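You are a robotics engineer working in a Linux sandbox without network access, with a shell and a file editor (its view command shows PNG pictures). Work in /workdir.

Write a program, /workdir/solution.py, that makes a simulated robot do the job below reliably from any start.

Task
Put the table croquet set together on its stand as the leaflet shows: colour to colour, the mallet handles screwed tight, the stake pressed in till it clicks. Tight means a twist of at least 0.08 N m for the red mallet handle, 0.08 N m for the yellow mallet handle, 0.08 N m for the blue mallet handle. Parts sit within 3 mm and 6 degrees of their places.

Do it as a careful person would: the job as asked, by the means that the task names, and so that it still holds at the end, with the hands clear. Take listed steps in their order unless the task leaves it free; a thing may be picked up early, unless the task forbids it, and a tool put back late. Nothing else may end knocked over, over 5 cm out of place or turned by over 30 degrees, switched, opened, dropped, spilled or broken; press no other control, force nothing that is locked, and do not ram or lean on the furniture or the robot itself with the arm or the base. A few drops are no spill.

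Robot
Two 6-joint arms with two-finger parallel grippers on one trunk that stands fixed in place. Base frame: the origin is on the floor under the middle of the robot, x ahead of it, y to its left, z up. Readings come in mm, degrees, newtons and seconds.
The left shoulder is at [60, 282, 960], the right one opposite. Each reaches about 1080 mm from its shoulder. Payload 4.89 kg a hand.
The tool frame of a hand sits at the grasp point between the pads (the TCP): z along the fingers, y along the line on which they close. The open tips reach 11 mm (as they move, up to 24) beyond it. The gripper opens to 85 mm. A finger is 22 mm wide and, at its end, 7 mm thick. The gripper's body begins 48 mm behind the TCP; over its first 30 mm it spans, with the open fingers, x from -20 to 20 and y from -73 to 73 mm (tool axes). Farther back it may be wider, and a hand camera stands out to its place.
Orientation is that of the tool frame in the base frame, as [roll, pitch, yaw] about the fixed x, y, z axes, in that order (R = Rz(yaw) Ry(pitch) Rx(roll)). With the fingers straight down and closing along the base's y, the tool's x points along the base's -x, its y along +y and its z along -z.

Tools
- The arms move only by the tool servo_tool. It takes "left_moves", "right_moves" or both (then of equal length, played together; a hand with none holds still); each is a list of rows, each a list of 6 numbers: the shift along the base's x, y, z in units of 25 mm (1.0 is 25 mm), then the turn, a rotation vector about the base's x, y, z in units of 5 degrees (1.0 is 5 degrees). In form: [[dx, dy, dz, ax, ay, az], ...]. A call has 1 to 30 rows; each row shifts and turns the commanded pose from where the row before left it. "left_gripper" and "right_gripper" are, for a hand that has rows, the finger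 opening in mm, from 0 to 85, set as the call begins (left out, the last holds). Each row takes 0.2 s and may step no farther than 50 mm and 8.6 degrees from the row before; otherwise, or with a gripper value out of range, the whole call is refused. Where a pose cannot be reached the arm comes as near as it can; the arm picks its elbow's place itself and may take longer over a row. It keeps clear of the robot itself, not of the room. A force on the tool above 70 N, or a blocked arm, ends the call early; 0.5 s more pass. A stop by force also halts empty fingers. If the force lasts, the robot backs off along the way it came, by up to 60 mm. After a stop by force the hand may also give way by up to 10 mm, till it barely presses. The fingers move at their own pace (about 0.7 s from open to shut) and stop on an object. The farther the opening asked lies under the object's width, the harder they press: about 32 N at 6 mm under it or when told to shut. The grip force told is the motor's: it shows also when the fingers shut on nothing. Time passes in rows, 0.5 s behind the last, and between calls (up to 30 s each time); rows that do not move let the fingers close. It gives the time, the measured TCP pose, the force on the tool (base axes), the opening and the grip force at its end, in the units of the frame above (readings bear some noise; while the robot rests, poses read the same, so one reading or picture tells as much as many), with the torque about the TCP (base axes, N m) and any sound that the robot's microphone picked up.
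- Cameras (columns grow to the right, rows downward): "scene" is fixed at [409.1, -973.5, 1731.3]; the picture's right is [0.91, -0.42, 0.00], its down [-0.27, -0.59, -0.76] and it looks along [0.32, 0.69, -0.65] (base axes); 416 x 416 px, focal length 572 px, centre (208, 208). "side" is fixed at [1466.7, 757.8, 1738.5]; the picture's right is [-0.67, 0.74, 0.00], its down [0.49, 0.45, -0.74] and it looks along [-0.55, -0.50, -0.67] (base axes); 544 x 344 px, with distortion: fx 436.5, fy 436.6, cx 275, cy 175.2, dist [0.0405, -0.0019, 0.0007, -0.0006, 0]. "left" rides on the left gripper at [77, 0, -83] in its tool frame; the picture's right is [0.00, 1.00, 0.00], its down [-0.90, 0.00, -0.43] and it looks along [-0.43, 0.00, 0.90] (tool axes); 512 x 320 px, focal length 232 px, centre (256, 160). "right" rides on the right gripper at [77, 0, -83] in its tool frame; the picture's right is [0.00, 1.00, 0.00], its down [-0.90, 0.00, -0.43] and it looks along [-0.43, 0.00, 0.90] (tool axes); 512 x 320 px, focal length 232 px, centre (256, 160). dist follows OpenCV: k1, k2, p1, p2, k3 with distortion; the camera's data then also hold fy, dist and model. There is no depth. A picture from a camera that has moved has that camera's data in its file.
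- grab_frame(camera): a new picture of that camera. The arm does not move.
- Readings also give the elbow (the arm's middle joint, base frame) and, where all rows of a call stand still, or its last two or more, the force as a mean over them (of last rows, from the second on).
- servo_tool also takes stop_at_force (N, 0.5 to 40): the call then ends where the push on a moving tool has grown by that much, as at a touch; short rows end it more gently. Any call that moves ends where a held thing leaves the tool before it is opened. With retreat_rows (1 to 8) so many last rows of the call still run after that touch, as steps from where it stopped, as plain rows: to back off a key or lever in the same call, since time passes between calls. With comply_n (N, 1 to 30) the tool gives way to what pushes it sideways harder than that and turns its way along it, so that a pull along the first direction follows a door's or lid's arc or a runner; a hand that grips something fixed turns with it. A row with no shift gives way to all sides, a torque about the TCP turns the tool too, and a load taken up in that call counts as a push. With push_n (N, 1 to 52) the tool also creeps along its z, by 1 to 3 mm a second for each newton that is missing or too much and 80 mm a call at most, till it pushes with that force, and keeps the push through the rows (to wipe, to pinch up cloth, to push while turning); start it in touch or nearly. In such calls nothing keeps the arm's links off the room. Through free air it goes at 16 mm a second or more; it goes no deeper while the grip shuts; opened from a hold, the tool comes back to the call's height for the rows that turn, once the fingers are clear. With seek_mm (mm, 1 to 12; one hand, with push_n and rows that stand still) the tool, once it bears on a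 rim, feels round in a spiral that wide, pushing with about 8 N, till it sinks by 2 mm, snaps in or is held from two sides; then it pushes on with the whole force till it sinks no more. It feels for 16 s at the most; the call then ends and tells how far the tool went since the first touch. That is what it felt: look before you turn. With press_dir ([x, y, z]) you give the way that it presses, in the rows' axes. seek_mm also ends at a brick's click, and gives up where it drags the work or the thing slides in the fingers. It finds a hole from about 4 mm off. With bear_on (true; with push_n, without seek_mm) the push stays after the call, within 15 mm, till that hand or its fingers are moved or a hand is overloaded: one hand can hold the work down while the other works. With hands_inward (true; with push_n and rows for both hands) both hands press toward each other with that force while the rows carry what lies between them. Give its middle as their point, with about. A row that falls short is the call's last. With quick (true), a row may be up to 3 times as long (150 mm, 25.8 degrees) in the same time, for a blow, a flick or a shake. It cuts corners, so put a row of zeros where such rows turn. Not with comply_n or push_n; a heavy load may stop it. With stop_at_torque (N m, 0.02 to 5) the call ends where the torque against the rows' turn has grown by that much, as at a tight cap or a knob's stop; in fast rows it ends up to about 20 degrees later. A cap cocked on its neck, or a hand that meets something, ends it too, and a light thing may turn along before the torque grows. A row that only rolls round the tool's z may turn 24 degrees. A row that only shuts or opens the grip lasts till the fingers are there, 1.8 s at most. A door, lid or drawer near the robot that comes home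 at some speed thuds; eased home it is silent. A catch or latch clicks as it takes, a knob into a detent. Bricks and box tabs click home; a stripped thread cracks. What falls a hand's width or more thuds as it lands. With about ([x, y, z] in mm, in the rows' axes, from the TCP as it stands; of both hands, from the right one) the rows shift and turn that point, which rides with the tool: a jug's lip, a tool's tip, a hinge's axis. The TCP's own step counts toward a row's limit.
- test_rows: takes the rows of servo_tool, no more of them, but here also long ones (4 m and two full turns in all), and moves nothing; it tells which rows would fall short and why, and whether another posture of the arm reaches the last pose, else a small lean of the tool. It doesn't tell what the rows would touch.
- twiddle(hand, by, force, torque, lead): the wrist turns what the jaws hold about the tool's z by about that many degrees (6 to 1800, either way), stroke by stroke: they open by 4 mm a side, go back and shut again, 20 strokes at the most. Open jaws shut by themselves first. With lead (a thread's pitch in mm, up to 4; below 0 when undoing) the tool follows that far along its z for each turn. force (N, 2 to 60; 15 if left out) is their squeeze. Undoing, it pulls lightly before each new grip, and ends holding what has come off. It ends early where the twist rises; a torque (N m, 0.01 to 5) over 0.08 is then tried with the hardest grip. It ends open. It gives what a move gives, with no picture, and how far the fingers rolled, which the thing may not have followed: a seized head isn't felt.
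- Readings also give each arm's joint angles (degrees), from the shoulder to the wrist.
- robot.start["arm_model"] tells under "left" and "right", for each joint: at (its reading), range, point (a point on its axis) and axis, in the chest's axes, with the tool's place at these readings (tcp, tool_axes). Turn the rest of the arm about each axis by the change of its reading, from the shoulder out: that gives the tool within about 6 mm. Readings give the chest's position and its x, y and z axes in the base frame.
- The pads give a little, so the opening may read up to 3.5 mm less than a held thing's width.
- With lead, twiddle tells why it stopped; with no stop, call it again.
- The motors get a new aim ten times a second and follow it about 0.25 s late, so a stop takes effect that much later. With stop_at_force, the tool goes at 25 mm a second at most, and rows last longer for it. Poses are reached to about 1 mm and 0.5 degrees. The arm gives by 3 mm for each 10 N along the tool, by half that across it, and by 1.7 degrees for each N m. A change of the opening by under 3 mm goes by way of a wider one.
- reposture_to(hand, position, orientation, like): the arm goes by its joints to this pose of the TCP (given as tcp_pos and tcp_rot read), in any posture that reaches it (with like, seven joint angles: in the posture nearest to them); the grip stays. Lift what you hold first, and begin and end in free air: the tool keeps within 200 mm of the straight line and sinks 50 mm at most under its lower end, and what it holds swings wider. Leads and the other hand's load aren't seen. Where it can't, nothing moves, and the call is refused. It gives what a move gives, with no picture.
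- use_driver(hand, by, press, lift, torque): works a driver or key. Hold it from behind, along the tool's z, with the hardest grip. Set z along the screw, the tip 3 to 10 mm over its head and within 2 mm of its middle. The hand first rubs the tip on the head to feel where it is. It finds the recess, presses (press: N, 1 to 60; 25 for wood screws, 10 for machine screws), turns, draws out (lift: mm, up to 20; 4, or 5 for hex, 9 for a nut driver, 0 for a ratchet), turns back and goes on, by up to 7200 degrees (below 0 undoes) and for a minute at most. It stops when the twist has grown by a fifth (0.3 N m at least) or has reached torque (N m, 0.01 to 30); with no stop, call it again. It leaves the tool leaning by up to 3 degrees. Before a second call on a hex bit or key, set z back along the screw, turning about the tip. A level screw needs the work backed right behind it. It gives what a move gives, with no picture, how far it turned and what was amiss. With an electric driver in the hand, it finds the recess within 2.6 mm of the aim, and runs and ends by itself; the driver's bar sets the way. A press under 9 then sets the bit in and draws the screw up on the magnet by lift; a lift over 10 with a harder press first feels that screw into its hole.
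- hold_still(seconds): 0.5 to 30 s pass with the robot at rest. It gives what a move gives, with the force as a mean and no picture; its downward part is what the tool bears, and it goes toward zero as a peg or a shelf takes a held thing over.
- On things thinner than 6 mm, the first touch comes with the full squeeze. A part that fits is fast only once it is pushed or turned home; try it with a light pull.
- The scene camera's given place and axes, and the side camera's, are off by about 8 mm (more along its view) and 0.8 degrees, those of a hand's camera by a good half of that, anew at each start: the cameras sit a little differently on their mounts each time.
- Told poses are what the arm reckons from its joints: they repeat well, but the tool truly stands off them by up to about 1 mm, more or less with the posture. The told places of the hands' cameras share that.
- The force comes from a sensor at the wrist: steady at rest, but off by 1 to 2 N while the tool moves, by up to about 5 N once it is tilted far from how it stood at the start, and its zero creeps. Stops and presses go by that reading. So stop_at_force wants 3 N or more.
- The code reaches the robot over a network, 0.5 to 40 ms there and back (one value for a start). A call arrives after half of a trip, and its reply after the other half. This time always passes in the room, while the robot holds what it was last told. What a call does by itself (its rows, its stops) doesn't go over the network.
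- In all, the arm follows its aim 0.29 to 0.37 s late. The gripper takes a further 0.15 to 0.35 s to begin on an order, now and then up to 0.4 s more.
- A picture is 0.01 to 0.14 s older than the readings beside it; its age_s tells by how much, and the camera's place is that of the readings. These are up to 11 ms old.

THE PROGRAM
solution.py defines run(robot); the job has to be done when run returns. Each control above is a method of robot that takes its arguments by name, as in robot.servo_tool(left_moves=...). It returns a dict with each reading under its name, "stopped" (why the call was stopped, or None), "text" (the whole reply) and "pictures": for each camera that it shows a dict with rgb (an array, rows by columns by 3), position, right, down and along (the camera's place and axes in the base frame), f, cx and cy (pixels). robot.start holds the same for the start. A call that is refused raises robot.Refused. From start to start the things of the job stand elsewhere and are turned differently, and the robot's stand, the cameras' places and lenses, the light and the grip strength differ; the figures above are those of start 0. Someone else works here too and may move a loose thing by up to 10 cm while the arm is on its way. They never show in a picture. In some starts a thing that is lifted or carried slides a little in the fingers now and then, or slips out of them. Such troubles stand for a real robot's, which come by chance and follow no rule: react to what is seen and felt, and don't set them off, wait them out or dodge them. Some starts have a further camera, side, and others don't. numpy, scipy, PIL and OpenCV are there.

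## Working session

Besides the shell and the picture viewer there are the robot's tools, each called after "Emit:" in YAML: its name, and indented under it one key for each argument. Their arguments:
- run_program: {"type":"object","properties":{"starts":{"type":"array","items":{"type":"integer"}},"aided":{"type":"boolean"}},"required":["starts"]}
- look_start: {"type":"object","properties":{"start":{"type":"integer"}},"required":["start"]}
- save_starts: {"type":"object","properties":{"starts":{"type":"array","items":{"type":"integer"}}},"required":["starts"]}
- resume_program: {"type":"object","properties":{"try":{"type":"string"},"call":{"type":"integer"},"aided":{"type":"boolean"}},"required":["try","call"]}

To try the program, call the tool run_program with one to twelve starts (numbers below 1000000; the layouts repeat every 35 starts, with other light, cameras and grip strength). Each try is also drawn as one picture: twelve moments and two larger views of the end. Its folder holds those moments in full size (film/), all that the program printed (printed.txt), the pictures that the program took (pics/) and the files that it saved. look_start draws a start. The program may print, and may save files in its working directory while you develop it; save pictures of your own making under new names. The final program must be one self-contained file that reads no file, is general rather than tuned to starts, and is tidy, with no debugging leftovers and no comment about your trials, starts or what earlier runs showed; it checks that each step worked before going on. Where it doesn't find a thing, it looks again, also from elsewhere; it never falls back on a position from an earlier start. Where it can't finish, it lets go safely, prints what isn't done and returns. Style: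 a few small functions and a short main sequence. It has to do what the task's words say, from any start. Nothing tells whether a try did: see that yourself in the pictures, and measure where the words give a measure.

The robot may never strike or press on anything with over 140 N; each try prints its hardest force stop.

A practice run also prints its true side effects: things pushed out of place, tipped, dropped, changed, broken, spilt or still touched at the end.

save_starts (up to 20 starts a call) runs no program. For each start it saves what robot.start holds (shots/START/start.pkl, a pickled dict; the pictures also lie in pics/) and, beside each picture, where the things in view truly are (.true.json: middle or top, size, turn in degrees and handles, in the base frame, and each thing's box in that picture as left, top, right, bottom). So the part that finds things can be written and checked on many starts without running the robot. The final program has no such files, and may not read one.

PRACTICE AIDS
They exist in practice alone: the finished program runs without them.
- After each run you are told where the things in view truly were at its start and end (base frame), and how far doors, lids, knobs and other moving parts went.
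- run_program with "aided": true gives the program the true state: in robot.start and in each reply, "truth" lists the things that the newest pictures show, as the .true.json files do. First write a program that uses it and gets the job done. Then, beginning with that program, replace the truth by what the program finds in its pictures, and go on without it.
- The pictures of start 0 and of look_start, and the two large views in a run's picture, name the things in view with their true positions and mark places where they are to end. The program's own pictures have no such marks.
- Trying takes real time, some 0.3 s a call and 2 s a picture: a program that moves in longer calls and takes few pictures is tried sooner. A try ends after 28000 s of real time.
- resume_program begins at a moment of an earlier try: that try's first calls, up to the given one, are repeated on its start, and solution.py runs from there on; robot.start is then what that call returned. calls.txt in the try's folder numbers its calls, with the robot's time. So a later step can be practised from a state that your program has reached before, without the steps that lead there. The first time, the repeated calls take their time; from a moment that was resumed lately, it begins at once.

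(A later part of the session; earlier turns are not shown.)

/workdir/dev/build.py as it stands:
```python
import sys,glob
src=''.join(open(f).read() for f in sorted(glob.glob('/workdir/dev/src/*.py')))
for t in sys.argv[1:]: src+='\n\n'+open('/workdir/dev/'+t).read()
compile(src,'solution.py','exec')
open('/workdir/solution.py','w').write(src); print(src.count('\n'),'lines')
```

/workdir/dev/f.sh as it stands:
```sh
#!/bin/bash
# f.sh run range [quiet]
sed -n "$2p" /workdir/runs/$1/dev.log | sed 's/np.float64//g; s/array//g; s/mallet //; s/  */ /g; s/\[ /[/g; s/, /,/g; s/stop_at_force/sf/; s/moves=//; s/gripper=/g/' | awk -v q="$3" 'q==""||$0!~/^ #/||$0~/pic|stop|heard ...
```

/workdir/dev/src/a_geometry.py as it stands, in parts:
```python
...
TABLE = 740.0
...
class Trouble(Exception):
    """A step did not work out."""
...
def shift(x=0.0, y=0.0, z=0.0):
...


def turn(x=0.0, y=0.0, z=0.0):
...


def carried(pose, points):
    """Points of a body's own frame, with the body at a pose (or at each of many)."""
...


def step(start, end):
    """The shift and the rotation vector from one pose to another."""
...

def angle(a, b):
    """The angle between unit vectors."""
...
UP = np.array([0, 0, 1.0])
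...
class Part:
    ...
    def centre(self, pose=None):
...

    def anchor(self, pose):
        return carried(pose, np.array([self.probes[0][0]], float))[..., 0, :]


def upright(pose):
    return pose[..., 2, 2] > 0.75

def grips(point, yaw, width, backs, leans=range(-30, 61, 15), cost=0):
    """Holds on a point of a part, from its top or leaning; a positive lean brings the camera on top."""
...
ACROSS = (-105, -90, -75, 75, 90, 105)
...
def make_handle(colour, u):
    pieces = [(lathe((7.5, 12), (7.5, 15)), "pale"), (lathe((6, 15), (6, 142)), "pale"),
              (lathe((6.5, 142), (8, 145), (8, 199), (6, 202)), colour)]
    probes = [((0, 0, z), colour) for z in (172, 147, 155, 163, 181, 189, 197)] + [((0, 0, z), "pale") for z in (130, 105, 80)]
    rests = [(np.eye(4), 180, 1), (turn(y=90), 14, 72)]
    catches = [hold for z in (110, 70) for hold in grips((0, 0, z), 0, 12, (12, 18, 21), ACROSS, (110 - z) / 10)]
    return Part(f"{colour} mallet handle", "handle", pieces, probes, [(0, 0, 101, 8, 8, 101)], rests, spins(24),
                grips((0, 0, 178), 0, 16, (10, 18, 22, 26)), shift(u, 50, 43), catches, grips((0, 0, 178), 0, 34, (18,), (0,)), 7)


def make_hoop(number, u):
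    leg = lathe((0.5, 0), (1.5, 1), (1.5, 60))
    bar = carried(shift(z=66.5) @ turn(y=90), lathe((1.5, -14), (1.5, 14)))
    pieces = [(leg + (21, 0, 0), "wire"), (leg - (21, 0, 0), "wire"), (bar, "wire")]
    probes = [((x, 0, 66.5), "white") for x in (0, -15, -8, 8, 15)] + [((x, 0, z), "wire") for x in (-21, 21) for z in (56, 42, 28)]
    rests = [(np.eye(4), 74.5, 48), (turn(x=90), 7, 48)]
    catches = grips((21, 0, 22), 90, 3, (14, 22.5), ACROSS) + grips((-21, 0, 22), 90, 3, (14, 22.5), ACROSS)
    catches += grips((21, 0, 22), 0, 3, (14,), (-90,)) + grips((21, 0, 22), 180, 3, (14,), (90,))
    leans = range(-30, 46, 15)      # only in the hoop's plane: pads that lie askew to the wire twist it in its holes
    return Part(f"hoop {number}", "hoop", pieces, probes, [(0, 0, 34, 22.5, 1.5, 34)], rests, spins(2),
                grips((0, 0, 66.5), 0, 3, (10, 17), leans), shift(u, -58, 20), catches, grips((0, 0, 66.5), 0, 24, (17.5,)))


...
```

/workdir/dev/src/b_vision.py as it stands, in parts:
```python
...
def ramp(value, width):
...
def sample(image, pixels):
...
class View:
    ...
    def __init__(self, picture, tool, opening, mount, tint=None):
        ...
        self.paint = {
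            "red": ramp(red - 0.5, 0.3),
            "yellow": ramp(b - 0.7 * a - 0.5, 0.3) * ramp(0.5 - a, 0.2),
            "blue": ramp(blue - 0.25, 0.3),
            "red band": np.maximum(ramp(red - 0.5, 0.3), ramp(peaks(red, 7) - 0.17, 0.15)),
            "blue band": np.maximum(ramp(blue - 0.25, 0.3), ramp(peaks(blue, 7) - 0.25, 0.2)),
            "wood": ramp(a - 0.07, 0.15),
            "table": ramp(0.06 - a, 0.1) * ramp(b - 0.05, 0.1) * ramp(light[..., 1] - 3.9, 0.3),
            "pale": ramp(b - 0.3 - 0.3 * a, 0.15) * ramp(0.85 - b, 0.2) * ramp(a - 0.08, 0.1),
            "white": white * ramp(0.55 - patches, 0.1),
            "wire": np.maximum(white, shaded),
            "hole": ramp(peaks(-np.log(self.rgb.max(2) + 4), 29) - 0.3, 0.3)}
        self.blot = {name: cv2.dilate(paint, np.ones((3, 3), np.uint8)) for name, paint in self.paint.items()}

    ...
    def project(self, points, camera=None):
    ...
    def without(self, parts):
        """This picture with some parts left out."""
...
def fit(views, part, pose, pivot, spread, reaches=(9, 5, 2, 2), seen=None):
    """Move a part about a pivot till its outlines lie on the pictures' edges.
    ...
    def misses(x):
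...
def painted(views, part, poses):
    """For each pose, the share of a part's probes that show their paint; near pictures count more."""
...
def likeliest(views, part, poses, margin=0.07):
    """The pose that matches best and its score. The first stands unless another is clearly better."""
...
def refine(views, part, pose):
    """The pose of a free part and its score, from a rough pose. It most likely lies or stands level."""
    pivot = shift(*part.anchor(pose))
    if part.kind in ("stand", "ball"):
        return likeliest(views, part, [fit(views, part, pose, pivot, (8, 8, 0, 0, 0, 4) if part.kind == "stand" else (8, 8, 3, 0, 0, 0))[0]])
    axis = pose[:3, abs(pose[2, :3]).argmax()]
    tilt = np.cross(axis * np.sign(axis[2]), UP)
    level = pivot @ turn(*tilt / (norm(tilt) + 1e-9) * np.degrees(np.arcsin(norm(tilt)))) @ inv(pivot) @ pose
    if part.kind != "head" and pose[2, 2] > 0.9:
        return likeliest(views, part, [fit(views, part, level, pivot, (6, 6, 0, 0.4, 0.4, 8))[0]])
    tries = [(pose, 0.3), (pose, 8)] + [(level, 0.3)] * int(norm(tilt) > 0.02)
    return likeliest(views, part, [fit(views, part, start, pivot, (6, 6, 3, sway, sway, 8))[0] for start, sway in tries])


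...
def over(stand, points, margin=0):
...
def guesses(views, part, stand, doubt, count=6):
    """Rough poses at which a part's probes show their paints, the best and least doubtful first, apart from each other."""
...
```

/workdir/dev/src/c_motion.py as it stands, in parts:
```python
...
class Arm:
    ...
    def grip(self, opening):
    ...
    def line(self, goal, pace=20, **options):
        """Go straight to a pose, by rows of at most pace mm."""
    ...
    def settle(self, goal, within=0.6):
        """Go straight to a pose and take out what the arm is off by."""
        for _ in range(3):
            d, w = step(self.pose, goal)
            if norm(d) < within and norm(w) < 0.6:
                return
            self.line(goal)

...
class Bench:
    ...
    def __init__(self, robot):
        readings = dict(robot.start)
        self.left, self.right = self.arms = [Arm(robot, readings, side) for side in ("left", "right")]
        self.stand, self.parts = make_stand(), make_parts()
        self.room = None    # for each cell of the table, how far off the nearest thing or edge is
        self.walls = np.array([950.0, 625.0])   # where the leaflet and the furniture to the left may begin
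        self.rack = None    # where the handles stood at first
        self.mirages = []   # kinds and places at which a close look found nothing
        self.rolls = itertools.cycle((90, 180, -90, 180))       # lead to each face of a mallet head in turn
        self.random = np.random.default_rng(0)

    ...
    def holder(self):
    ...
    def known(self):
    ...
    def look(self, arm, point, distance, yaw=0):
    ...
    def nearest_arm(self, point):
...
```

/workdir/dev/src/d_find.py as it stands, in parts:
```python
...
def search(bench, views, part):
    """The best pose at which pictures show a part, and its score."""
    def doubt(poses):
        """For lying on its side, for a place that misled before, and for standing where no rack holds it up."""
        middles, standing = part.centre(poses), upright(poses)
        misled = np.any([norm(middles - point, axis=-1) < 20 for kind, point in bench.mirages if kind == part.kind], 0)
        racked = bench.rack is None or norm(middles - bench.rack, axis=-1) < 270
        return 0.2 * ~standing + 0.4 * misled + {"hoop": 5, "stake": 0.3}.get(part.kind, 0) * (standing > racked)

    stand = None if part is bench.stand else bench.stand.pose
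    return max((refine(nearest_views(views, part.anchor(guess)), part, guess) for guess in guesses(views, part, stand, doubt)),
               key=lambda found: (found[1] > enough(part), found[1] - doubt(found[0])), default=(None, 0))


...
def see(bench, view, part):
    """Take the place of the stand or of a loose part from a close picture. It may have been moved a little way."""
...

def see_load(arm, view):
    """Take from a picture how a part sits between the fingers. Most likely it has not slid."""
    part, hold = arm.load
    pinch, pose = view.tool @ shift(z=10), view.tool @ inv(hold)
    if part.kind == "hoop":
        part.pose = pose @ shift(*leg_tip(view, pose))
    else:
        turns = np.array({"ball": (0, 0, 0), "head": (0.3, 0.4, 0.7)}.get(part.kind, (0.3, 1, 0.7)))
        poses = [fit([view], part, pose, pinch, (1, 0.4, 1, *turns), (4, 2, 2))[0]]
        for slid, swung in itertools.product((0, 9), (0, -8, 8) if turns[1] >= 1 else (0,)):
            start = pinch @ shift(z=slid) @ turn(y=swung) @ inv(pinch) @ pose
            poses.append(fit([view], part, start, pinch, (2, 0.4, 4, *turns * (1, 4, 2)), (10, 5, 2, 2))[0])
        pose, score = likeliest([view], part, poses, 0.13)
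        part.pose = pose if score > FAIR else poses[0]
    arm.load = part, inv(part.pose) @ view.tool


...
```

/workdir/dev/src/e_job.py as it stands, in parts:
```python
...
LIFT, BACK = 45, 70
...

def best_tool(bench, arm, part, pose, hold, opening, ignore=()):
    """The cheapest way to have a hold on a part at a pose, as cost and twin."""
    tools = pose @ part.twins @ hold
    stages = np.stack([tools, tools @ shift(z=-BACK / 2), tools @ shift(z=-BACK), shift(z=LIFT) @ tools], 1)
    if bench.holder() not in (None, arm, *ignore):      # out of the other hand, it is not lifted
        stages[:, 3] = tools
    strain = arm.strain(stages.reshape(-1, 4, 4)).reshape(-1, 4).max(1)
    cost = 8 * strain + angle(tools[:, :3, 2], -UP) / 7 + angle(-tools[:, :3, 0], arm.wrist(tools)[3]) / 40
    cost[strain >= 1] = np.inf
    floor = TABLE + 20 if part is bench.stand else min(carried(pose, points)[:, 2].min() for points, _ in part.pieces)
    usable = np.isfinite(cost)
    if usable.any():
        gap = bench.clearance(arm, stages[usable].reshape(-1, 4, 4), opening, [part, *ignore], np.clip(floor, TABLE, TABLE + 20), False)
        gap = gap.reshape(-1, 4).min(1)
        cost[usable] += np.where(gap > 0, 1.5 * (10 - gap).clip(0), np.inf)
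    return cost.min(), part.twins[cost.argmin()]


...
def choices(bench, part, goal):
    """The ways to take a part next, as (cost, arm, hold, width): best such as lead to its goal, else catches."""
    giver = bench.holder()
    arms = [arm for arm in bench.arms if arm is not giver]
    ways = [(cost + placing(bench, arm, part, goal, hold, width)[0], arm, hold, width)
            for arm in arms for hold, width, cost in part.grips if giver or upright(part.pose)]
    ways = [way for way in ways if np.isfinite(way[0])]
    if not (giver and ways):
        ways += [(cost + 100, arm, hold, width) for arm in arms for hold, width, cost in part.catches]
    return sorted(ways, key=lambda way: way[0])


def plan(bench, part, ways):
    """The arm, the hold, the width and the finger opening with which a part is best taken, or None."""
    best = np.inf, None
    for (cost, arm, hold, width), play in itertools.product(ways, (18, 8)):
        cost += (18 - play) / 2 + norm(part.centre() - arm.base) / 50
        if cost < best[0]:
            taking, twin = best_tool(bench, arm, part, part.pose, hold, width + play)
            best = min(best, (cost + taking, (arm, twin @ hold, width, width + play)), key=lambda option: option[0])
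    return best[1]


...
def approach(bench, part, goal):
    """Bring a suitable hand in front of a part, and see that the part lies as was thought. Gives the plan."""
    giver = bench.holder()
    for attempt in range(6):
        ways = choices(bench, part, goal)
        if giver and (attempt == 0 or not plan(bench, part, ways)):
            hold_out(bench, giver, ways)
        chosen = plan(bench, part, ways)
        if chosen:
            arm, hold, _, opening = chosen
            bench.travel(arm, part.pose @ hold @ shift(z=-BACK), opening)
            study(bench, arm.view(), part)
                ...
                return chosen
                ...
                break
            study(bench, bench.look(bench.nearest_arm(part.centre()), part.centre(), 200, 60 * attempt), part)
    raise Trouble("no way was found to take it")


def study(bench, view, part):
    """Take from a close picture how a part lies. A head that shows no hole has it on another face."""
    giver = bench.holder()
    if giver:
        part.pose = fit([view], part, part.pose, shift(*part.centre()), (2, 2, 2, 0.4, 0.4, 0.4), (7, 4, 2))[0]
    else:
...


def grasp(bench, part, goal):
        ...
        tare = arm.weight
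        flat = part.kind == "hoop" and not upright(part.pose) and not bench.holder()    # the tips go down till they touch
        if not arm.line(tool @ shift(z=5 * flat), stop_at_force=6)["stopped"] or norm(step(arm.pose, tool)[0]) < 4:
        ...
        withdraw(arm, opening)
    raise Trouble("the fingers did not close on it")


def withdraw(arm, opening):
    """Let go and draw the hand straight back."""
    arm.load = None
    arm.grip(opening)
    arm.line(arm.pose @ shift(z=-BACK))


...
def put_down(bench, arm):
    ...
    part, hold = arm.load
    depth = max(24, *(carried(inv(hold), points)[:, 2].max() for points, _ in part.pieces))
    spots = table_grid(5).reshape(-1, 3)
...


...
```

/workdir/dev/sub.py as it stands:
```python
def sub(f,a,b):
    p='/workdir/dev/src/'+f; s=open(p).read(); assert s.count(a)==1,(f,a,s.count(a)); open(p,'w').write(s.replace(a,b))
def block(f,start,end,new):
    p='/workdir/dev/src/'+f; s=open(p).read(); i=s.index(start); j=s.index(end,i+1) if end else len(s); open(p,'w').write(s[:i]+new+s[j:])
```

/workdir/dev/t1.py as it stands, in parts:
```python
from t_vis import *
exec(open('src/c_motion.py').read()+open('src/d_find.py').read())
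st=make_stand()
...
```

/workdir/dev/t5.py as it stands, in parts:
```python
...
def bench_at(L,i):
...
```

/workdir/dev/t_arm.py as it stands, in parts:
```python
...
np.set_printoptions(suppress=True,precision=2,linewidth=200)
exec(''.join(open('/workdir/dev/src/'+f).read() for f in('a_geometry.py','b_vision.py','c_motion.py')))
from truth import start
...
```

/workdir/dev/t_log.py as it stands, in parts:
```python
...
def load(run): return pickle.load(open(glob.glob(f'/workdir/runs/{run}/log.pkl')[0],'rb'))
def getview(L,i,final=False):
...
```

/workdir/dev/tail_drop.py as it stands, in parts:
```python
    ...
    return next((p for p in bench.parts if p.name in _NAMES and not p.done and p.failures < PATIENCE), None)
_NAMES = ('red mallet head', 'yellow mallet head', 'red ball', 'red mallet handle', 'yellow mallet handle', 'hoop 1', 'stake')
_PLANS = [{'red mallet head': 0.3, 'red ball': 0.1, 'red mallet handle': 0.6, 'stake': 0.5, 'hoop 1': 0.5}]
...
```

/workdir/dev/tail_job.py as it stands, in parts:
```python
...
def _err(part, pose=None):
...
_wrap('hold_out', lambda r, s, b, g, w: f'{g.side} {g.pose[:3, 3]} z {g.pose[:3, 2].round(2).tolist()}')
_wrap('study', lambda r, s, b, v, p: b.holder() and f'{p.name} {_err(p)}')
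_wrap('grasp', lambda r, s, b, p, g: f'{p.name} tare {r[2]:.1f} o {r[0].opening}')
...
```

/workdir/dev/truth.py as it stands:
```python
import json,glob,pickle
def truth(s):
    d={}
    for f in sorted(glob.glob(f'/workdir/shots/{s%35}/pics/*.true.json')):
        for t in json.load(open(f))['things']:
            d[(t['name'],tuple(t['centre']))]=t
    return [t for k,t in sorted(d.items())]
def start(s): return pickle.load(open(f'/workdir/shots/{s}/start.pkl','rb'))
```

View /tmp/a.png

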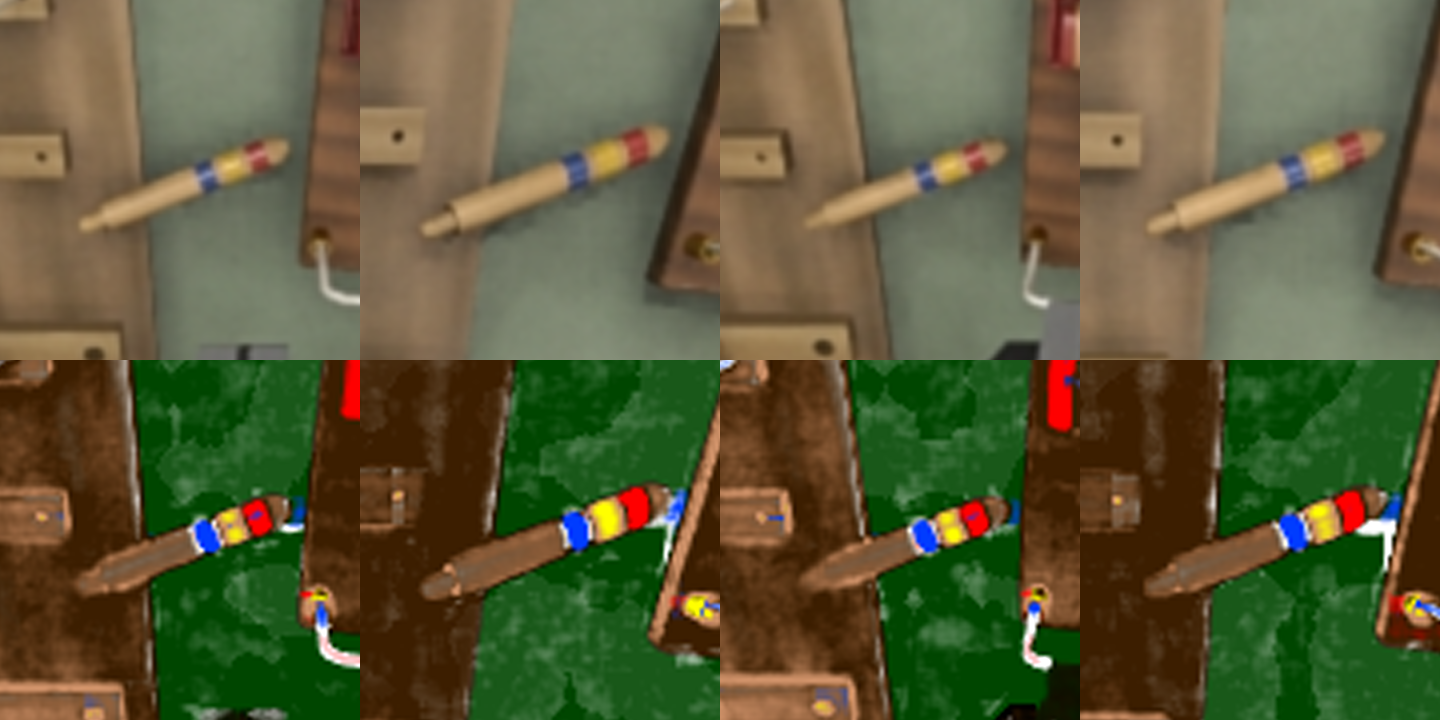

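```bash
cd /workdir/dev; cat > q4.py <<'E'
from t5 import *
np.set_printoptions(precision=2)
def ab(v,P):
    l=np.log(sample(v.rgb,v.project(np.array(P,float)))+4); h=l[:,:2]-l[:,1:]-v.tint; return np.c_[h,l[:,1]].mean(0)
L=load('028_start36'); v=getview(L,74)
print('lying stake',ab(v,[(772,-149,758),(769,-156,758)]),'board',ab(v,[(790,-200,748),(700,-190,748)]),'block',ab(v,[(754,-225,762)]),'stand',ab(v,[(780,-30,760)]))
for run in ['027_start114','027_start116','027_start41','027_start6','026_start118','026_start154','028_start40','022_start105','022_start108','022_start119','022_start128','023_start112','023_start163']:
    L=load(run); i=[k for k,x in enumerate(L['views']) if x['side']=='right'][0]; v=getview(L,i,True); T=L['views'][i]['truth']
    g=lambda n:[np.array(t['centre']) for t in T if t['name']==n]
    h=g('blue mallet handle')[0]; s=g('croquet stand')[0]; rk=min(g('croquet parts board'),key=lambda c:c[1]); st=[t for t in T if t['name']=='croquet stand'][0]
    S=shift(*s[:2],740)@turn(z=st['yaw'])
    print(run[4:],'handle',ab(v,[h+(-5,0,z) for z in(-30,0,20)]),'board',ab(v,[(rk[0]+x,rk[1],748) for x in(-60,-20,20)]),'stand',ab(v,carried(S,np.array([(u,-30,20.) for u in(-90,-40,0,40,90)]))))
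E
python3 q4.py
```

```text
lying stake [0.21 0.38 5.03] board [0.2  0.26 4.73] block [0.19 0.31 4.98] stand [0.32 0.31 4.4 ]
start114 handle [0.3  0.5  4.61] board [0.22 0.3  4.7 ] stand [0.26 0.2  4.65]
start116 handle [0.28 0.52 4.8 ] board [0.19 0.29 5.01] stand [0.3  0.32 4.82]Traceback (most recent call last):
  File "/workdir/dev/q4.py", line 10, in <module>
    h=g('blue mallet handle')[0]; s=g('croquet stand')[0]; rk=min(g('croquet parts board'),key=lambda c:c[1]); st=[t for t in T if t['name']=='croquet stand'][0]
                                                              ~~~^^^^^^^^^^^^^^^^^^^^^^^^^^^^^^^^^^^^^^^^^^^^
ValueError: min() iterable argument is empty
```

```bash
cd /workdir/dev; cp -r src src_bak3; python3 - <<'E'
from sub import *
sub('b_vision.py','ramp(b - 0.3 - 0.3 * a, 0.15)','ramp(b - 0.27 - 0.3 * a, 0.15)')
sub('a_geometry.py','catches = [hold for z in (110, 70) for hold','catches = [hold for z in (110, 75, 40) for hold')
sub('a_geometry.py','''    catches = grips((21, 0, 22), 90, 3, (14, 22.5), ACROSS) + grips((-21, 0, 22), 90, 3, (14, 22.5), ACROSS)
''','''    catches = [hold for x in (-21, 21) for z in (22, 38, 8) for hold in grips((x, 0, z), 90, 3, (14, 22.5), ACROSS, abs(z - 22) / 4)]
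''')
sub('a_geometry.py','''    def anchor(self, pose):
        return carried(pose, np.array([self.probes[0][0]], float))[..., 0, :]
''','''    def anchor(self, pose):
        return carried(pose, np.array([self.probes[0][0]], float))[..., 0, :]

    def points(self, pose):
        return carried(pose, np.vstack([points for points, _ in self.pieces]))
''')
sub('b_vision.py','''    return likeliest(views, part, [fit(views, part, start, pivot, (6, 6, 3, sway, sway, 8))[0] for start, sway in tries])''',
'''    poses = [fit(views, part, start, pivot, (6, 6, 3, sway, sway, 8))[0] for start, sway in tries]
    return likeliest(views, part, [pose for pose in poses if part.points(pose)[:, 2].min() > TABLE - 6] or poses)''')
sub('e_job.py','min(carried(pose, points)[:, 2].min() for points, _ in part.pieces)','part.points(pose)[:, 2].min()')
sub('e_job.py','depth = max(24, *(carried(inv(hold), points)[:, 2].max() for points, _ in part.pieces))','depth = max(24, part.points(inv(hold))[:, 2].max())')
sub('c_motion.py','''        self.rolls =''','''        self.misses = []    # places at which the fingers did not get hold
        self.rolls =''')
sub('e_job.py','''    cost[strain >= 1] = np.inf
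''','''    cost += 25 * sum(norm(tools[:, :3, 3] - place, axis=1) < 11 for place in bench.misses)
    cost[strain >= 1] = np.inf
''')
sub('e_job.py','''    for (cost, arm, hold, width), play in itertools.product(ways, (18, 8)):
''','''    for (cost, arm, hold, width), play in itertools.product(ways, (8,) if fallen(bench, part) else (18, 8)):
''')
sub('e_job.py','''def best_tool(''','''def fallen(bench, part):
    return not upright(part.pose) and not bench.holder()


def best_tool(''')
sub('e_job.py','for hold, width, cost in part.grips if giver or upright(part.pose)]','for hold, width, cost in part.grips if not fallen(bench, part)]')
sub('e_job.py','''    giver = bench.holder()
    for attempt in range(6):
''','''    giver = bench.holder()
    if fallen(bench, part):
        locate(bench, part)
    for attempt in range(6):
''')
sub('e_job.py','''            study(bench, bench.look(bench.nearest_arm(part.centre()), part.centre(), 200, 60 * attempt), part)
''','''            locate(bench, part)
''')
sub('e_job.py','''    if giver:
        part.pose = fit([view], part, part.pose, shift(*part.centre()), (2, 2, 2, 0.4, 0.4, 0.4), (7, 4, 2))[0]''','''    if giver or fallen(bench, part):
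        part.pose = fit([view], part, part.pose, shift(*part.centre()), (2, 2, 2 if giver else 0.5, 0.4, 0.4, 0.4), (7, 4, 2))[0]''')
block('e_job.py','''        flat = part.kind == "hoop"''','''    raise Trouble("the fingers did not close''','''        beyond = 5 * (part.kind == "hoop" and fallen(bench, part))      # for wire that lies flat, the tips go down till they touch
        arm.line(tool @ shift(z=beyond), stop_at_force=6)
        if norm(step(arm.pose, tool)[0]) < (12 if fallen(bench, part) else 4):
            arm.grip(0)
            if max(width - 5, 1) < arm.opening < width + 3:
                arm.width = width
                return arm, inv(part.pose) @ arm.pose, tare
        bench.misses.append(tool[:3, 3])
        withdraw(arm, opening)
''')
sub('e_job.py','''    arm.grip(opening)
    arm.line(arm.pose @ shift(z=-BACK))''','''    arm.grip(opening)
    arm.settle(arm.pose @ shift(z=-BACK), within=5)''')
sub('c_motion.py','if norm(d) < within and norm(w) < 0.6:','if max(norm(d), norm(w)) < within:')
sub('d_find.py','def see_load(','''def locate(bench, part):
    """Take the height and the slant of a loose part from close pictures from two sides."""
    arm, views, seen = bench.nearest_arm(part.centre()), [], []
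    for yaw in (-60, 60):
        views.append(bench.look(arm, part.centre(), 220, yaw))
        see(bench, views[-1], part)
        seen.append(part.pose)
    part.pose = fit(views, part, part.pose, shift(*part.centre()), (10, 10, 10, 8, 8, 8), (5, 4, 2, 2), seen)[0]


def see_load(''')
s=open('tail_job.py').read()
s=s.replace("b.holder() and f'{p.name} {_err(p)}')","(b.holder() or fallen(b, p)) and f'{p.name} {_err(p)}')\n_wrap('locate', lambda r, s, b, p: f'{p.name} {_err(p)}')")
open('tail_job.py','w').write(s)
E
cat > q5.py <<'E'
from t5 import *
L=load('028_start36')
for i0 in (70,76,82):
    b=bench_at(L,i0); b.rack=np.array([865,-320,849.]); V=[getview(L,i) for i in range(i0,i0+6)]
    p=b.parts[-1]; p.pose=None; V=[v.without(b.known()) for v in V]
    pose,sc=search(b,V,p); print(p.centre(pose),sc)
    print([(p.centre(g).round().tolist(),painted(V,p,g[None]).round(2).item()) for g in guesses(V,p,b.stand.pose,lambda P:0.2*~upright(P),10)])
E
python3 q5.py
```

```text
[ 771.5 -146.   749. ] 0.4474306937938077
[([698.0, -33.0, 764.0], 1.0), ([681.0, -36.0, 764.0], 0.99), ([685.0, 41.0, 764.0], 0.92), ([813.0, 62.0, 765.0], 0.9), ([779.0, -144.0, 746.0], 0.89), ([767.0, -152.0, 746.0], 0.85), ([802.0, 17.0, 765.0], 0.85), ([709.0, 39.0, 764.0], 0.81), ([787.0, 40.0, 765.0], 0.81), ([807.0, -14.0, 765.0], 0.76)]
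[ 771.8 -147.   749.5] 0.5359253797880733
[([694.0, -36.0, 764.0], 1.0), ([701.0, 40.0, 764.0], 1.0), ([683.0, 41.0, 764.0], 0.95), ([806.0, 61.0, 765.0], 0.91), ([769.0, -150.0, 746.0], 0.89), ([680.0, -34.0, 764.0], 0.88), ([803.0, 20.0, 765.0], 0.87), ([716.0, 37.0, 764.0], 0.83), ([707.0, 1.0, 764.0], 0.8), ([788.0, 40.0, 764.0], 0.78)]
[ 771.5 -148.5  752.2] 0.4580615190233922
[([700.0, -31.0, 821.0], 0.86), ([681.0, -36.0, 764.0], 0.91), ([776.0, -146.0, 746.0], 0.89), ([703.0, -36.0, 764.0], 0.89), ([812.0, 66.0, 764.0], 0.88), ([803.0, 17.0, 764.0], 0.87), ([724.0, 70.0, 764.0], 0.85), ([718.0, 55.0, 764.0], 0.81), ([789.0, 48.0, 765.0], 0.78), ([688.0, 40.0, 764.0], 0.75)]
```

```bash
cd /workdir/dev; python3 - <<'E'
from sub import *
block('d_find.py','''        """For lying on its side, for a place''','''    stand = None if part is bench.stand''','''        """For lying on its side, for a place that misled before, and for standing where no rack holds it up."""
        middles, standing = part.centre(poses), upright(poses)
        misled = np.any([norm(middles - point, axis=-1) < 20 for kind, point in bench.mirages if kind == part.kind], 0)
        if part.kind == "stake":    # the stand has all its colours side by side
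            misled = misled | over(bench.stand.pose, middles.reshape(-1, 3)).reshape(standing.shape)
        racked = bench.rack is None or norm(middles - bench.rack, axis=-1) < 270
        return 0.2 * ~standing + 0.4 * misled + {"hoop": 5, "stake": 0.3}.get(part.kind, 0) * (standing > racked)

''')
s=open('tail_drop.py').read()
s=s[:s.index('_NAMES = (')]+'''_NAMES = ('red mallet head', 'yellow mallet head', 'red mallet handle', 'yellow mallet handle', 'hoop 1', 'hoop 2', 'stake')
_PLANS = [{'yellow mallet head': 0.8, 'red mallet handle': 0.6, 'yellow mallet handle': 0.0, 'stake': 0.85, 'hoop 1': 0.5, 'hoop 2': 0.95}]
_MAXFAIL = 16
'''
open('tail_drop.py','w').write(s)
E
python3 q5.py | cut -c1-200; python3 build.py tail_log.py tail_job.py tail_drop.py
```

```text
[ 771.5 -146.   749. ] 0.4474306937938077
[([698.0, -33.0, 764.0], 1.0), ([681.0, -36.0, 764.0], 0.99), ([685.0, 41.0, 764.0], 0.92), ([813.0, 62.0, 765.0], 0.9), ([779.0, -144.0, 746.0], 0.89), ([767.0, -152.0, 746.0], 0.85), ([802.0, 17.0, 
[ 772.1 -147.   749.3] 0.5439826866350873
[([694.0, -36.0, 764.0], 1.0), ([701.0, 40.0, 764.0], 1.0), ([683.0, 41.0, 764.0], 0.95), ([806.0, 61.0, 765.0], 0.91), ([769.0, -150.0, 746.0], 0.89), ([680.0, -34.0, 764.0], 0.88), ([803.0, 20.0, 76
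[ 771.5 -148.5  752.2] 0.4580615190233922
[([700.0, -31.0, 821.0], 0.86), ([681.0, -36.0, 764.0], 0.91), ([776.0, -146.0, 746.0], 0.89), ([703.0, -36.0, 764.0], 0.89), ([812.0, 66.0, 764.0], 0.88), ([803.0, 17.0, 764.0], 0.87), ([724.0, 70.0,
1530 lines
```

Emit:
run_program:
  starts: [40,37]
  aided: true

```text
start 40: the program ran to its end; ended at 1040 s after 461 calls; force stops 0; side effects: none; picture: runs/029_start40/film.png
truly, at the start (base frame, mm): croquet stand middle [861.0, 96.0, 758.0], turned 82.0 degrees; red mallet head middle [674.0, 565.0, 758.0], turned 85.0 degrees; red croquet ball middle [749.0, 532.0, 764.0], turned -110.0 degrees; yellow mallet head middle [843.0, 488.0, 761.0], turned -142.0 degrees; yellow croquet ball middle [692.0, -5.0, 756.0], turned 75.0 degrees; blue mallet head middle [926.0, 327.0, 761.0], turned -14.0 degrees; blue croquet ball middle [827.0, 303.0, 764.0], turned -4.0 degrees; wire hoop middle [722.0, -180.0, 782.0], turned -93.0 degrees; wire hoop middle [797.0, -184.0, 782.0], turned -93.0 degrees; wire hoop middle [717.0, -290.0, 782.0], turned -93.0 degrees; wire hoop middle [792.0, -293.0, 782.0], turned -93.0 degrees; red mallet handle middle [904.0, -274.0, 849.0], turned -93.0 degrees; yellow mallet handle middle [910.0, -154.0, 849.0], turned -93.0 degrees; blue mallet handle middle [907.0, -214.0, 849.0], turned -93.0 degrees; striped stake middle [902.0, -334.0, 803.0], turned -93.0 degrees; croquet parts board middle [816.0, -240.0, 751.0], turned -93.0 degrees
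truly, at the end (base frame, mm): croquet stand middle [800.0, 37.0, 758.0], turned 82.0 degrees; red mallet head middle [740.0, -43.0, 773.0], turned -98.0 degrees; red croquet ball middle [749.0, 532.0, 764.0], turned -110.0 degrees; yellow mallet head middle [751.0, 44.0, 773.0], turned 82.0 degrees; yellow croquet ball middle [692.0, -5.0, 756.0], turned 75.0 degrees; blue mallet head middle [926.0, 327.0, 761.0], turned -14.0 degrees; blue croquet ball middle [827.0, 303.0, 764.0], turned -4.0 degrees; wire hoop middle [723.0, -180.0, 782.0], turned -93.0 degrees; wire hoop middle [798.0, -184.0, 782.0], turned -93.0 degrees; wire hoop middle [717.0, -290.0, 782.0], turned -93.0 degrees; wire hoop middle [792.0, -294.0, 782.0], turned -93.0 degrees; red mallet handle middle [904.0, -180.0, 766.0], turned 75.0 degrees; yellow mallet handle middle [899.0, -140.0, 849.0], turned -92.0 degrees; blue mallet handle middle [907.0, -215.0, 849.0], turned -92.0 degrees; striped stake middle [902.0, -334.0, 803.0], turned -93.0 degrees; croquet parts board middle [825.0, 420.0, 746.0], turned -90.0 degrees
truly, parts that move: toaster cancel button slides from 0 (shut) to 2 (open) mm: -0 at the start, -0 to -0 on the way, -0 at the end
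yellow mallet head: it slipped out of the fingers
red mallet handle: it slipped out of the fingers
red mallet handle: it was not found
red mallet handle: the right arm did not get there (None)
red mallet handle: the right arm did not get there (None)
red mallet handle: it was not found
red mallet handle: the handle is not where it was
red mallet handle: it was not found
yellow mallet handle: it was not found
ABORT it was not found

start 37: the program ran to its end; ended at 1003 s after 439 calls; force stops 0; side effects: cq handle red on the floor; picture: runs/029_start37/film.png
truly, at the start (base frame, mm): croquet stand middle [752.0, -17.0, 758.0], turned -14.0 degrees; red mallet head middle [889.0, 187.0, 753.0], turned 45.0 degrees; red croquet ball middle [673.0, 133.0, 756.0], turned -22.0 degrees; yellow mallet head middle [770.0, 477.0, 761.0], turned 133.0 degrees; yellow croquet ball middle [805.0, 145.0, 756.0], turned -62.0 degrees; blue mallet head middle [680.0, 555.0, 753.0], turned -124.0 degrees; blue croquet ball middle [835.0, 471.0, 764.0], turned 73.0 degrees; wire hoop middle [679.0, -235.0, 782.0], turned -90.0 degrees; wire hoop middle [754.0, -235.0, 782.0], turned -90.0 degrees; wire hoop middle [678.0, -345.0, 782.0], turned -90.0 degrees; wire hoop middle [753.0, -345.0, 782.0], turned -90.0 degrees; red mallet handle middle [865.0, -320.0, 849.0], turned -90.0 degrees; yellow mallet handle middle [865.0, -200.0, 849.0], turned -90.0 degrees; blue mallet handle middle [865.0, -260.0, 849.0], turned -90.0 degrees; striped stake middle [865.0, -380.0, 803.0], turned -90.0 degrees; croquet parts board middle [775.0, 370.0, 746.0], turned -90.0 degrees
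truly, at the end (base frame, mm): croquet stand middle [739.0, -17.0, 758.0], turned 22.0 degrees; red mallet head middle [639.0, -2.0, 773.0], turned 22.0 degrees; red croquet ball middle [673.0, 133.0, 756.0], turned -22.0 degrees; yellow mallet head middle [720.0, 29.0, 773.0], turned -160.0 degrees; yellow croquet ball middle [975.0, 257.0, 756.0], turned 139.0 degrees; blue mallet head middle [680.0, 555.0, 753.0], turned -124.0 degrees; blue croquet ball middle [835.0, 471.0, 764.0], turned 73.0 degrees; wire hoop middle [679.0, -235.0, 782.0], turned -90.0 degrees; wire hoop middle [754.0, -235.0, 782.0], turned -90.0 degrees; wire hoop middle [678.0, -345.0, 782.0], turned -90.0 degrees; wire hoop middle [753.0, -345.0, 782.0], turned -90.0 degrees; red mallet handle middle [251.0, -206.0, 8.0], turned -84.0 degrees; yellow mallet handle middle [865.0, -200.0, 849.0], turned -92.0 degrees; blue mallet handle middle [865.0, -260.0, 849.0], turned -90.0 degrees; striped stake middle [865.0, -380.0, 803.0], turned -90.0 degrees; croquet parts board middle [775.0, 370.0, 746.0], turned -90.0 degrees
truly, parts that move: toaster cancel button slides from 0 (shut) to 2 (open) mm: -0 at the start, -0 to -0 on the way, -0 at the end
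yellow mallet head: it slipped out of the fingers
yellow mallet head: it does not sit in its place
red mallet handle: it slipped out of the fingers
red mallet handle: the handle is not where it was
red mallet handle: it was not found
red mallet handle: the handle is not where it was
red mallet handle: it was not found
red mallet handle: it was not found
red mallet handle: the handle is not where it was
red mallet handle: it was not found
red mallet handle: the handle is not where it was
ABORT it slipped out of the fingers
```

```bash
cd /workdir/dev; W=170 ./f.sh 029_start40 1,3000 | sed -n '/INJECT drop yellow head/,$p' | grep -v "^in_seat\| pic \|^search \(blue\|yellow b\|red b\|hoop\|stand\|stake\)\|see stand" | grep -v "1090\.\|1089\.\|=====" | head -90 | cut -c1-160
```

```text
INJECT drop yellow head [818.2 196.8 844.3]
 #55 t124 L1 Lg33.9 -> [818.1,196.9,844.3] [-172,19,113] F [0.2,0.9,0.0] o 34.0
 #56 t126 L1 Lg0.0 -> [818.1,196.9,844.3] [-172,19,113] F [0.4,1.1,0.2] o 0.0
 #57 t128 L7 -> [812.8,116.1,838.3] [180,30,82] F [-0.3,1.4,0.6] o 0.0
FAILED it slipped out of the fingers
search yellow head [0.81,0.31,0.79,0.35,0.25,0.39] [810. 190. 781.] tilt 0 
search red handle [0.73,0.57,0.39,0.19,0.47,0.42] [905. -275. 849.] tilt 0 
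search yellow handle [0.89,0.28,0.33,0.24,0.27,0.22] [911. -155. 849.] tilt 0 
plan yellow head left hold [0. -0. 24.] z [-0.0,0.0,-1.0] w 26 o 44 
 #70 t164 L18 Lg44.0 -> [810.0,189.7,874.1] [-180,0,120] F [0.2,1.7,0.9] o 44.3
see yellow head [0.73] at [810. 190. 782.] err [0.1 0.1 0.1] tilt 0.0/0 dyaw -0.6 
 #72 t165 L4 -> [809.8,190.3,846.6] [180,0,121] F [0.5,0.8,0.9] o 44.3
 #73 t168 L5 sf=6 -> [810.5,189.6,805.8] [180,0,121] F [0.2,0.9,0.8] o 44.3
 #74 t170 L1 Lg0.0 -> [810.5,189.6,805.8] [180,0,121] F [-0.3,1.2,1.1] o 25.9
grasp yellow head tare -0.9 o 25.9 
 #75 t172 L5 -> [809.9,190.5,833.7] [180,0,121] F [-0.3,0.5,-0.8] o 25.9
 #76 t173 L3 -> [810.9,189.1,851.0] [180,0,121] F [-0.2,0.6,0.2] o 25.9
 #77 t175 L8 -> [811.0,102.4,842.0] [180,0,82] F [0.3,0.3,0.4] o 25.9
see_load [0.6] at [811. 103. 818.] err [0.1 -0.2 0.3] tilt 0.0/0 dyaw -0.0 hold [-0.4 0. 23.7] 
 #79 t177 L4 -> [811.0,102.5,818.4] [-180,0,82] F [0.2,1.0,0.4] o 25.9
 #80 t179 L8 sf=8 -> [811.4,103.4,798.3] [180,0,82] F [0.0,0.8,0.4] o 25.9
 #81 t180 L1 Lg34.0 -> [811.5,103.4,798.4] [180,0,82] F [-0.2,0.7,0.8] o 34.0
 #82 t182 L6 -> [811.5,104.1,868.3] [180,0,82] F [0.2,0.5,0.2] o 34.0
 #84 t184 L1 Lg0.0 -> [811.4,104.1,868.3] [180,0,82] F [0.5,0.9,0.0] o 0.0
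search red handle [0.83,0.35,0.0,0.07,0.23,0.0] [905. -275. 849.] tilt 0 
search yellow handle [0.89,0.89,0.03,0.0,0.12,0.26] [911. -155. 849.] tilt 0 
best_slide (([-60.,-60.,0.]),([0.,0.,0.])) 
plan stand left hold [0. 50. 45.] z [-0.0,0.0,-1.0] w 35.6 o 53.6 
 #97 t222 L22 Lg53.6 -> [811.4,103.9,854.3] [-180,0,82] F [-0.1,0.3,0.8] o 54.0
 #99 t224 L4 -> [811.6,104.1,825.3] [-180,0,82] F [0.2,0.8,0.4] o 54.0
 #100 t226 L5 sf=6 -> [810.1,103.3,785.2] [180,0,82] F [0.2,0.4,0.9] o 54.0
 #101 t228 L1 Lg0.0 -> [810.2,103.3,785.4] [180,0,82] F [-0.1,1.1,2.9] o 35.6
grasp stand tare -0.4 o 35.6 
 #102 t230 L6 sf=25 -> [796.1,89.0,785.3] [180,0,82] F [2.5,2.4,-0.2] o 35.6
 #103 t232 L6 sf=25 -> [780.8,72.9,785.3] [180,0,82] F [0.3,4.3,0.3] o 35.6
 #104 t233 L6 sf=25 -> [765.5,57.5,785.1] [179,0,82] F [2.9,2.0,0.2] o 35.6
 #105 t235 L6 sf=25 -> [750.5,42.8,785.0] [180,0,82] F [2.1,4.0,-0.1] o 35.6
 #106 t237 L1 Lg47.6 -> [750.2,42.6,785.0] [180,0,82] F [-0.2,0.4,0.1] o 48.3
 #107 t239 L6 -> [750.0,41.3,855.6] [180,0,82] F [0.1,0.7,0.0] o 48.3
 #109 t240 L1 Lg0.0 -> [750.0,41.3,855.5] [180,0,82] F [0.5,1.0,0.3] o 0.0
search red handle [0.8,0.0,0.08,0.13,0.0,0.8] [905. -275. 849.] tilt 0 
search yellow handle [0.89,0.9,0.0,0.03,0.0,0.01] [910. -155. 849.] tilt 0 
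best_slide 0 
plan red handle right hold [-2.6 0. 187.7] z [0.26,0.0,-0.97] w 16 o 34 
 #122 t277 R14 Rg34.0 -> [884.5,-274.0,1003.2] [-180,15,-180] F [0.0,0.3,-0.1] o 34.0
see red handle [0.88] at [906. -274. 849.] err [2.1 0.1 0. ] tilt 0.1/0 
 #124 t278 R4 -> [893.0,-273.6,974.6] [180,15,-179] F [-0.2,0.6,0.3] o 34.0
 #125 t281 R5 sf=6 -> [903.8,-274.5,935.2] [-180,15,-179] F [-0.7,1.4,0.2] o 34.0
 #126 t282 R1 Rg0.0 -> [903.8,-274.4,935.3] [-180,15,-180] F [-0.6,0.8,0.3] o 15.9
grasp red handle tare -0.3 o 15.9 
 #127 t284 R5 -> [903.6,-274.5,963.4] [-180,15,-180] F [-0.1,0.2,-0.3] o 15.9
 #128 t285 R3 -> [903.4,-274.5,979.9] [-180,15,-180] F [0.2,0.6,-1.1] o 15.9
 #129 t288 R11 -> [820.3,-158.9,1030.8] [180,15,-169] F [0.3,0.1,-0.5] o 15.9
INJECT drop red handle [820.3 -158.9 1030.8]
 #130 t289 R1 Rg23.9 -> [820.3,-159.0,1030.8] [180,15,-169] F [0.0,0.4,-0.2] o 24.3
 #131 t290 R1 Rg0.0 -> [820.3,-159.0,1030.8] [180,15,-169] F [0.2,0.6,0.0] o 0.0
 #132 t293 R8 -> [736.3,-44.5,1015.1] [-180,15,-158] F [0.0,-0.1,-0.7] o 0.0
FAILED it slipped out of the fingers
 #140 t312 R18 -> [681.6,-87.7,1088.9] [-180,0,180] F [0.4,-0.2,-0.2] o 0.0
search red handle [0.24,0.22,0.0,0.01,0.39,0.04] [731. 37. 764.] tilt 90 
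search yellow handle [0.32,0.0,0.0,0.0,0.0,0.08] [891. -144. 849.] tilt 0 
search red handle [0.0,0.0,0.14,0.0,0.41,0.25] [732. 41. 761.] tilt 90 
search yellow handle [0.33,0.0,0.19,0.28,0.25,0.15] [892. -145. 849.] tilt 0 
search red handle [0.04,0.07,0.0,0.0,0.39,0.38] [730. 20. 764.] tilt 90 
search yellow handle [0.32,0.2,0.0,0.0,0.01,0.31] [891. -144. 849.] tilt 0 
search red handle [0.15,0.2,0.09,0.0,0.26,0.31] [918. -180. 753.] tilt 90 
search yellow handle [0.33,0.0,0.0,0.0,0.01,0.27] [892. -145. 849.] tilt 0 
search red handle [0.21,0.18,0.04,0.02,0.0,0.0] [761. 31. 762.] tilt 90 
search yellow handle [0.37,0.12,0.04,0.03,0.03,0.3] [891. -145. 849.] tilt 0 
FAILED it was not found
FAILED it was not found
search red handle [0.0,0.0,0.0,0.45,0.0,0.05] [732. 33. 762.] tilt 90 
search yellow handle [0.33,0.0,0.17,0.3,0.12,0.25] [891. -144. 849.] tilt 0 
search red handle [0.0,0.0,0.19,0.0,0.24,0.18] [733. 55. 763.] tilt 90 
search yellow handle [0.34,0.09,0.0,0.01,0.29,0.05] [892. -145. 849.] tilt 0 
search red handle [0.28,0.09,0.0,0.0,0.41,0.22] [919. -183. 753.] tilt 90 
search yellow handle [0.32,0.0,0.04,0.0,0.1,0.23] [892. -146. 849.] tilt 0 
best_slide 0 
 #230 t519 R17 -> [872.5,-188.1,907.2] [167,7,135] F [-0.4,0.3,-0.4] o 0.0
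see red handle [0.79] at [920. -184. 751.] err [16.6 -4.8 -15.5] tilt 90.1/90 
 #232 t525 R26 -> [866.0,-217.9,939.6] [-167,8,-104] F [-0.6,1.3,-0.3] o 0.0
see red handle [0.7] at [916. -173. 751.] err [13. 5.7 -15.2] tilt 90.1/90 
locate red handle at [906. -179. 765.] err [3.2 -0.3 -1.2] tilt 89.9/90 
plan red handle right hold [-21. 0. 40.] z [1.0,0.0,0.0] w 12 o 20 
 #234 t530 R20 Rg20.0 -> [851.0,-153.9,867.6] [-174,2,167] F [-2.0,2.2,22.0] o 20.0
grasp TROUBLE the right arm did not get there (None) [0.79,0.7]
FAILED the right arm did not get there (None)
 #241 t543 R1 Rg0.0 -> [851.2,-153.4,867.2] [-174,2,167] F [-1.7,1.9,21.8] o 0.0
 #242 t547 R14 -> [680.9,-105.3,1078.2] [-179,-3,180] F [0.3,0.4,0.1] o 0.0
FAILED the right arm did not get there (None)
```

View /workdir/runs/029_start40/film.png

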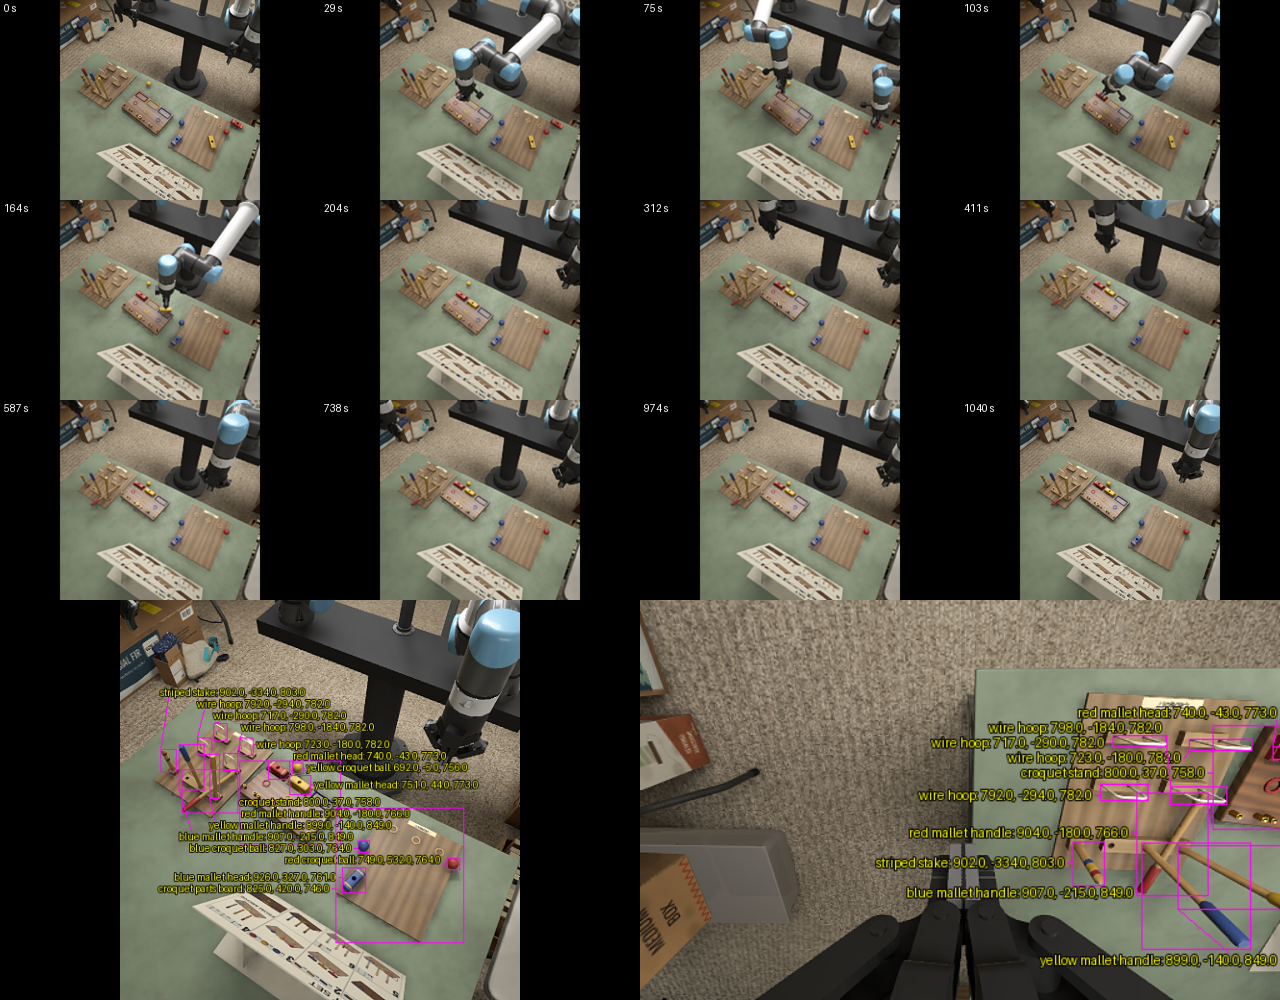

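```bash
cd /workdir/dev; python3 - <<'E'
from sub import *
sub('b_vision.py','''        return likeliest(views, part, [fit(views, part, level, pivot, (6, 6, 0, 0.4, 0.4, 8))[0]])
''','''        tries = [(level, 0.4)] + [(pose, 6)] * (part.kind != "hoop")
        return likeliest(views, part, [fit(views, part, start, pivot, (6, 6, 0, sway, sway, 8))[0] for start, sway in tries], 0.15)
''')
sub('d_find.py','''        if part.kind == "stake":    # the stand has all its colours side by side''','''        if part.kind in ("handle", "stake"):    # the stand has wood and all the colours side by side''')
E
cat > q5.py <<'E'
from t5 import *
L=load('029_start40')
n=len(L['views'])
for i0 in [i for i in range(n-6) if L['views'][i]['side']=='left' and L['views'][i+2]['side']=='left' and L['views'][i+3]['side']=='right' and L['views'][i+5]['side']=='right' and L['views'][i]['tool'][2,3]>1080][2:9]:
    b=bench_at(L,i0); b.rack=np.array([905,-275,849.]); V=[getview(L,i) for i in range(i0,i0+6)]
    for p in b.parts: p.mounted=p in b.parts[:2]
    out=[]
    for p in b.parts[6:9]+b.parts[-1:]:
        pose,sc=search(b,[v.without(b.parts[:2]) for v in V],p); out.append('%s %.2f %d'%(p.centre(pose).round(),sc,angle(pose[:3,2],UP)))
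    print(i0,*out)
E
python3 q5.py;  python3 build.py tail_log.py tail_job.py
```

```text
26 [ 905. -275.  849.] 0.83 0 [ 911. -155.  849.] 0.89 0 [ 908. -215.  849.] 0.88 0 [ 902. -335.  803.] 0.68 0
34 [ 905. -275.  849.] 0.80 0 [ 910. -155.  849.] 0.90 0 [ 907. -215.  849.] 0.86 0 [ 901. -334.  803.] 0.68 0
41 [ 909. -179.  760.] 0.40 90 [ 897. -149.  850.] 0.90 9 [ 907. -215.  849.] 0.86 0 [ 902. -335.  803.] 0.71 0
47 [729.  35. 765.] 0.54 89 [ 898. -148.  850.] 0.91 9 [ 907. -215.  849.] 0.61 0 [ 902. -335.  803.] 0.66 0
53 [ 911. -178.  758.] 0.43 90 [ 898. -148.  850.] 0.90 9 [ 907. -215.  849.] 0.86 0 [ 902. -335.  803.] 0.67 0
59 [ 916. -179.  754.] 0.34 90 [ 898. -149.  850.] 0.89 9 [ 908. -215.  849.] 0.58 0 [ 902. -335.  803.] 0.69 0
65 [718. 490. 849.] 0.38 5 [ 898. -148.  850.] 0.88 9 [ 907. -215.  849.] 0.83 0 [ 902. -335.  803.] 0.64 0
1512 lines
```

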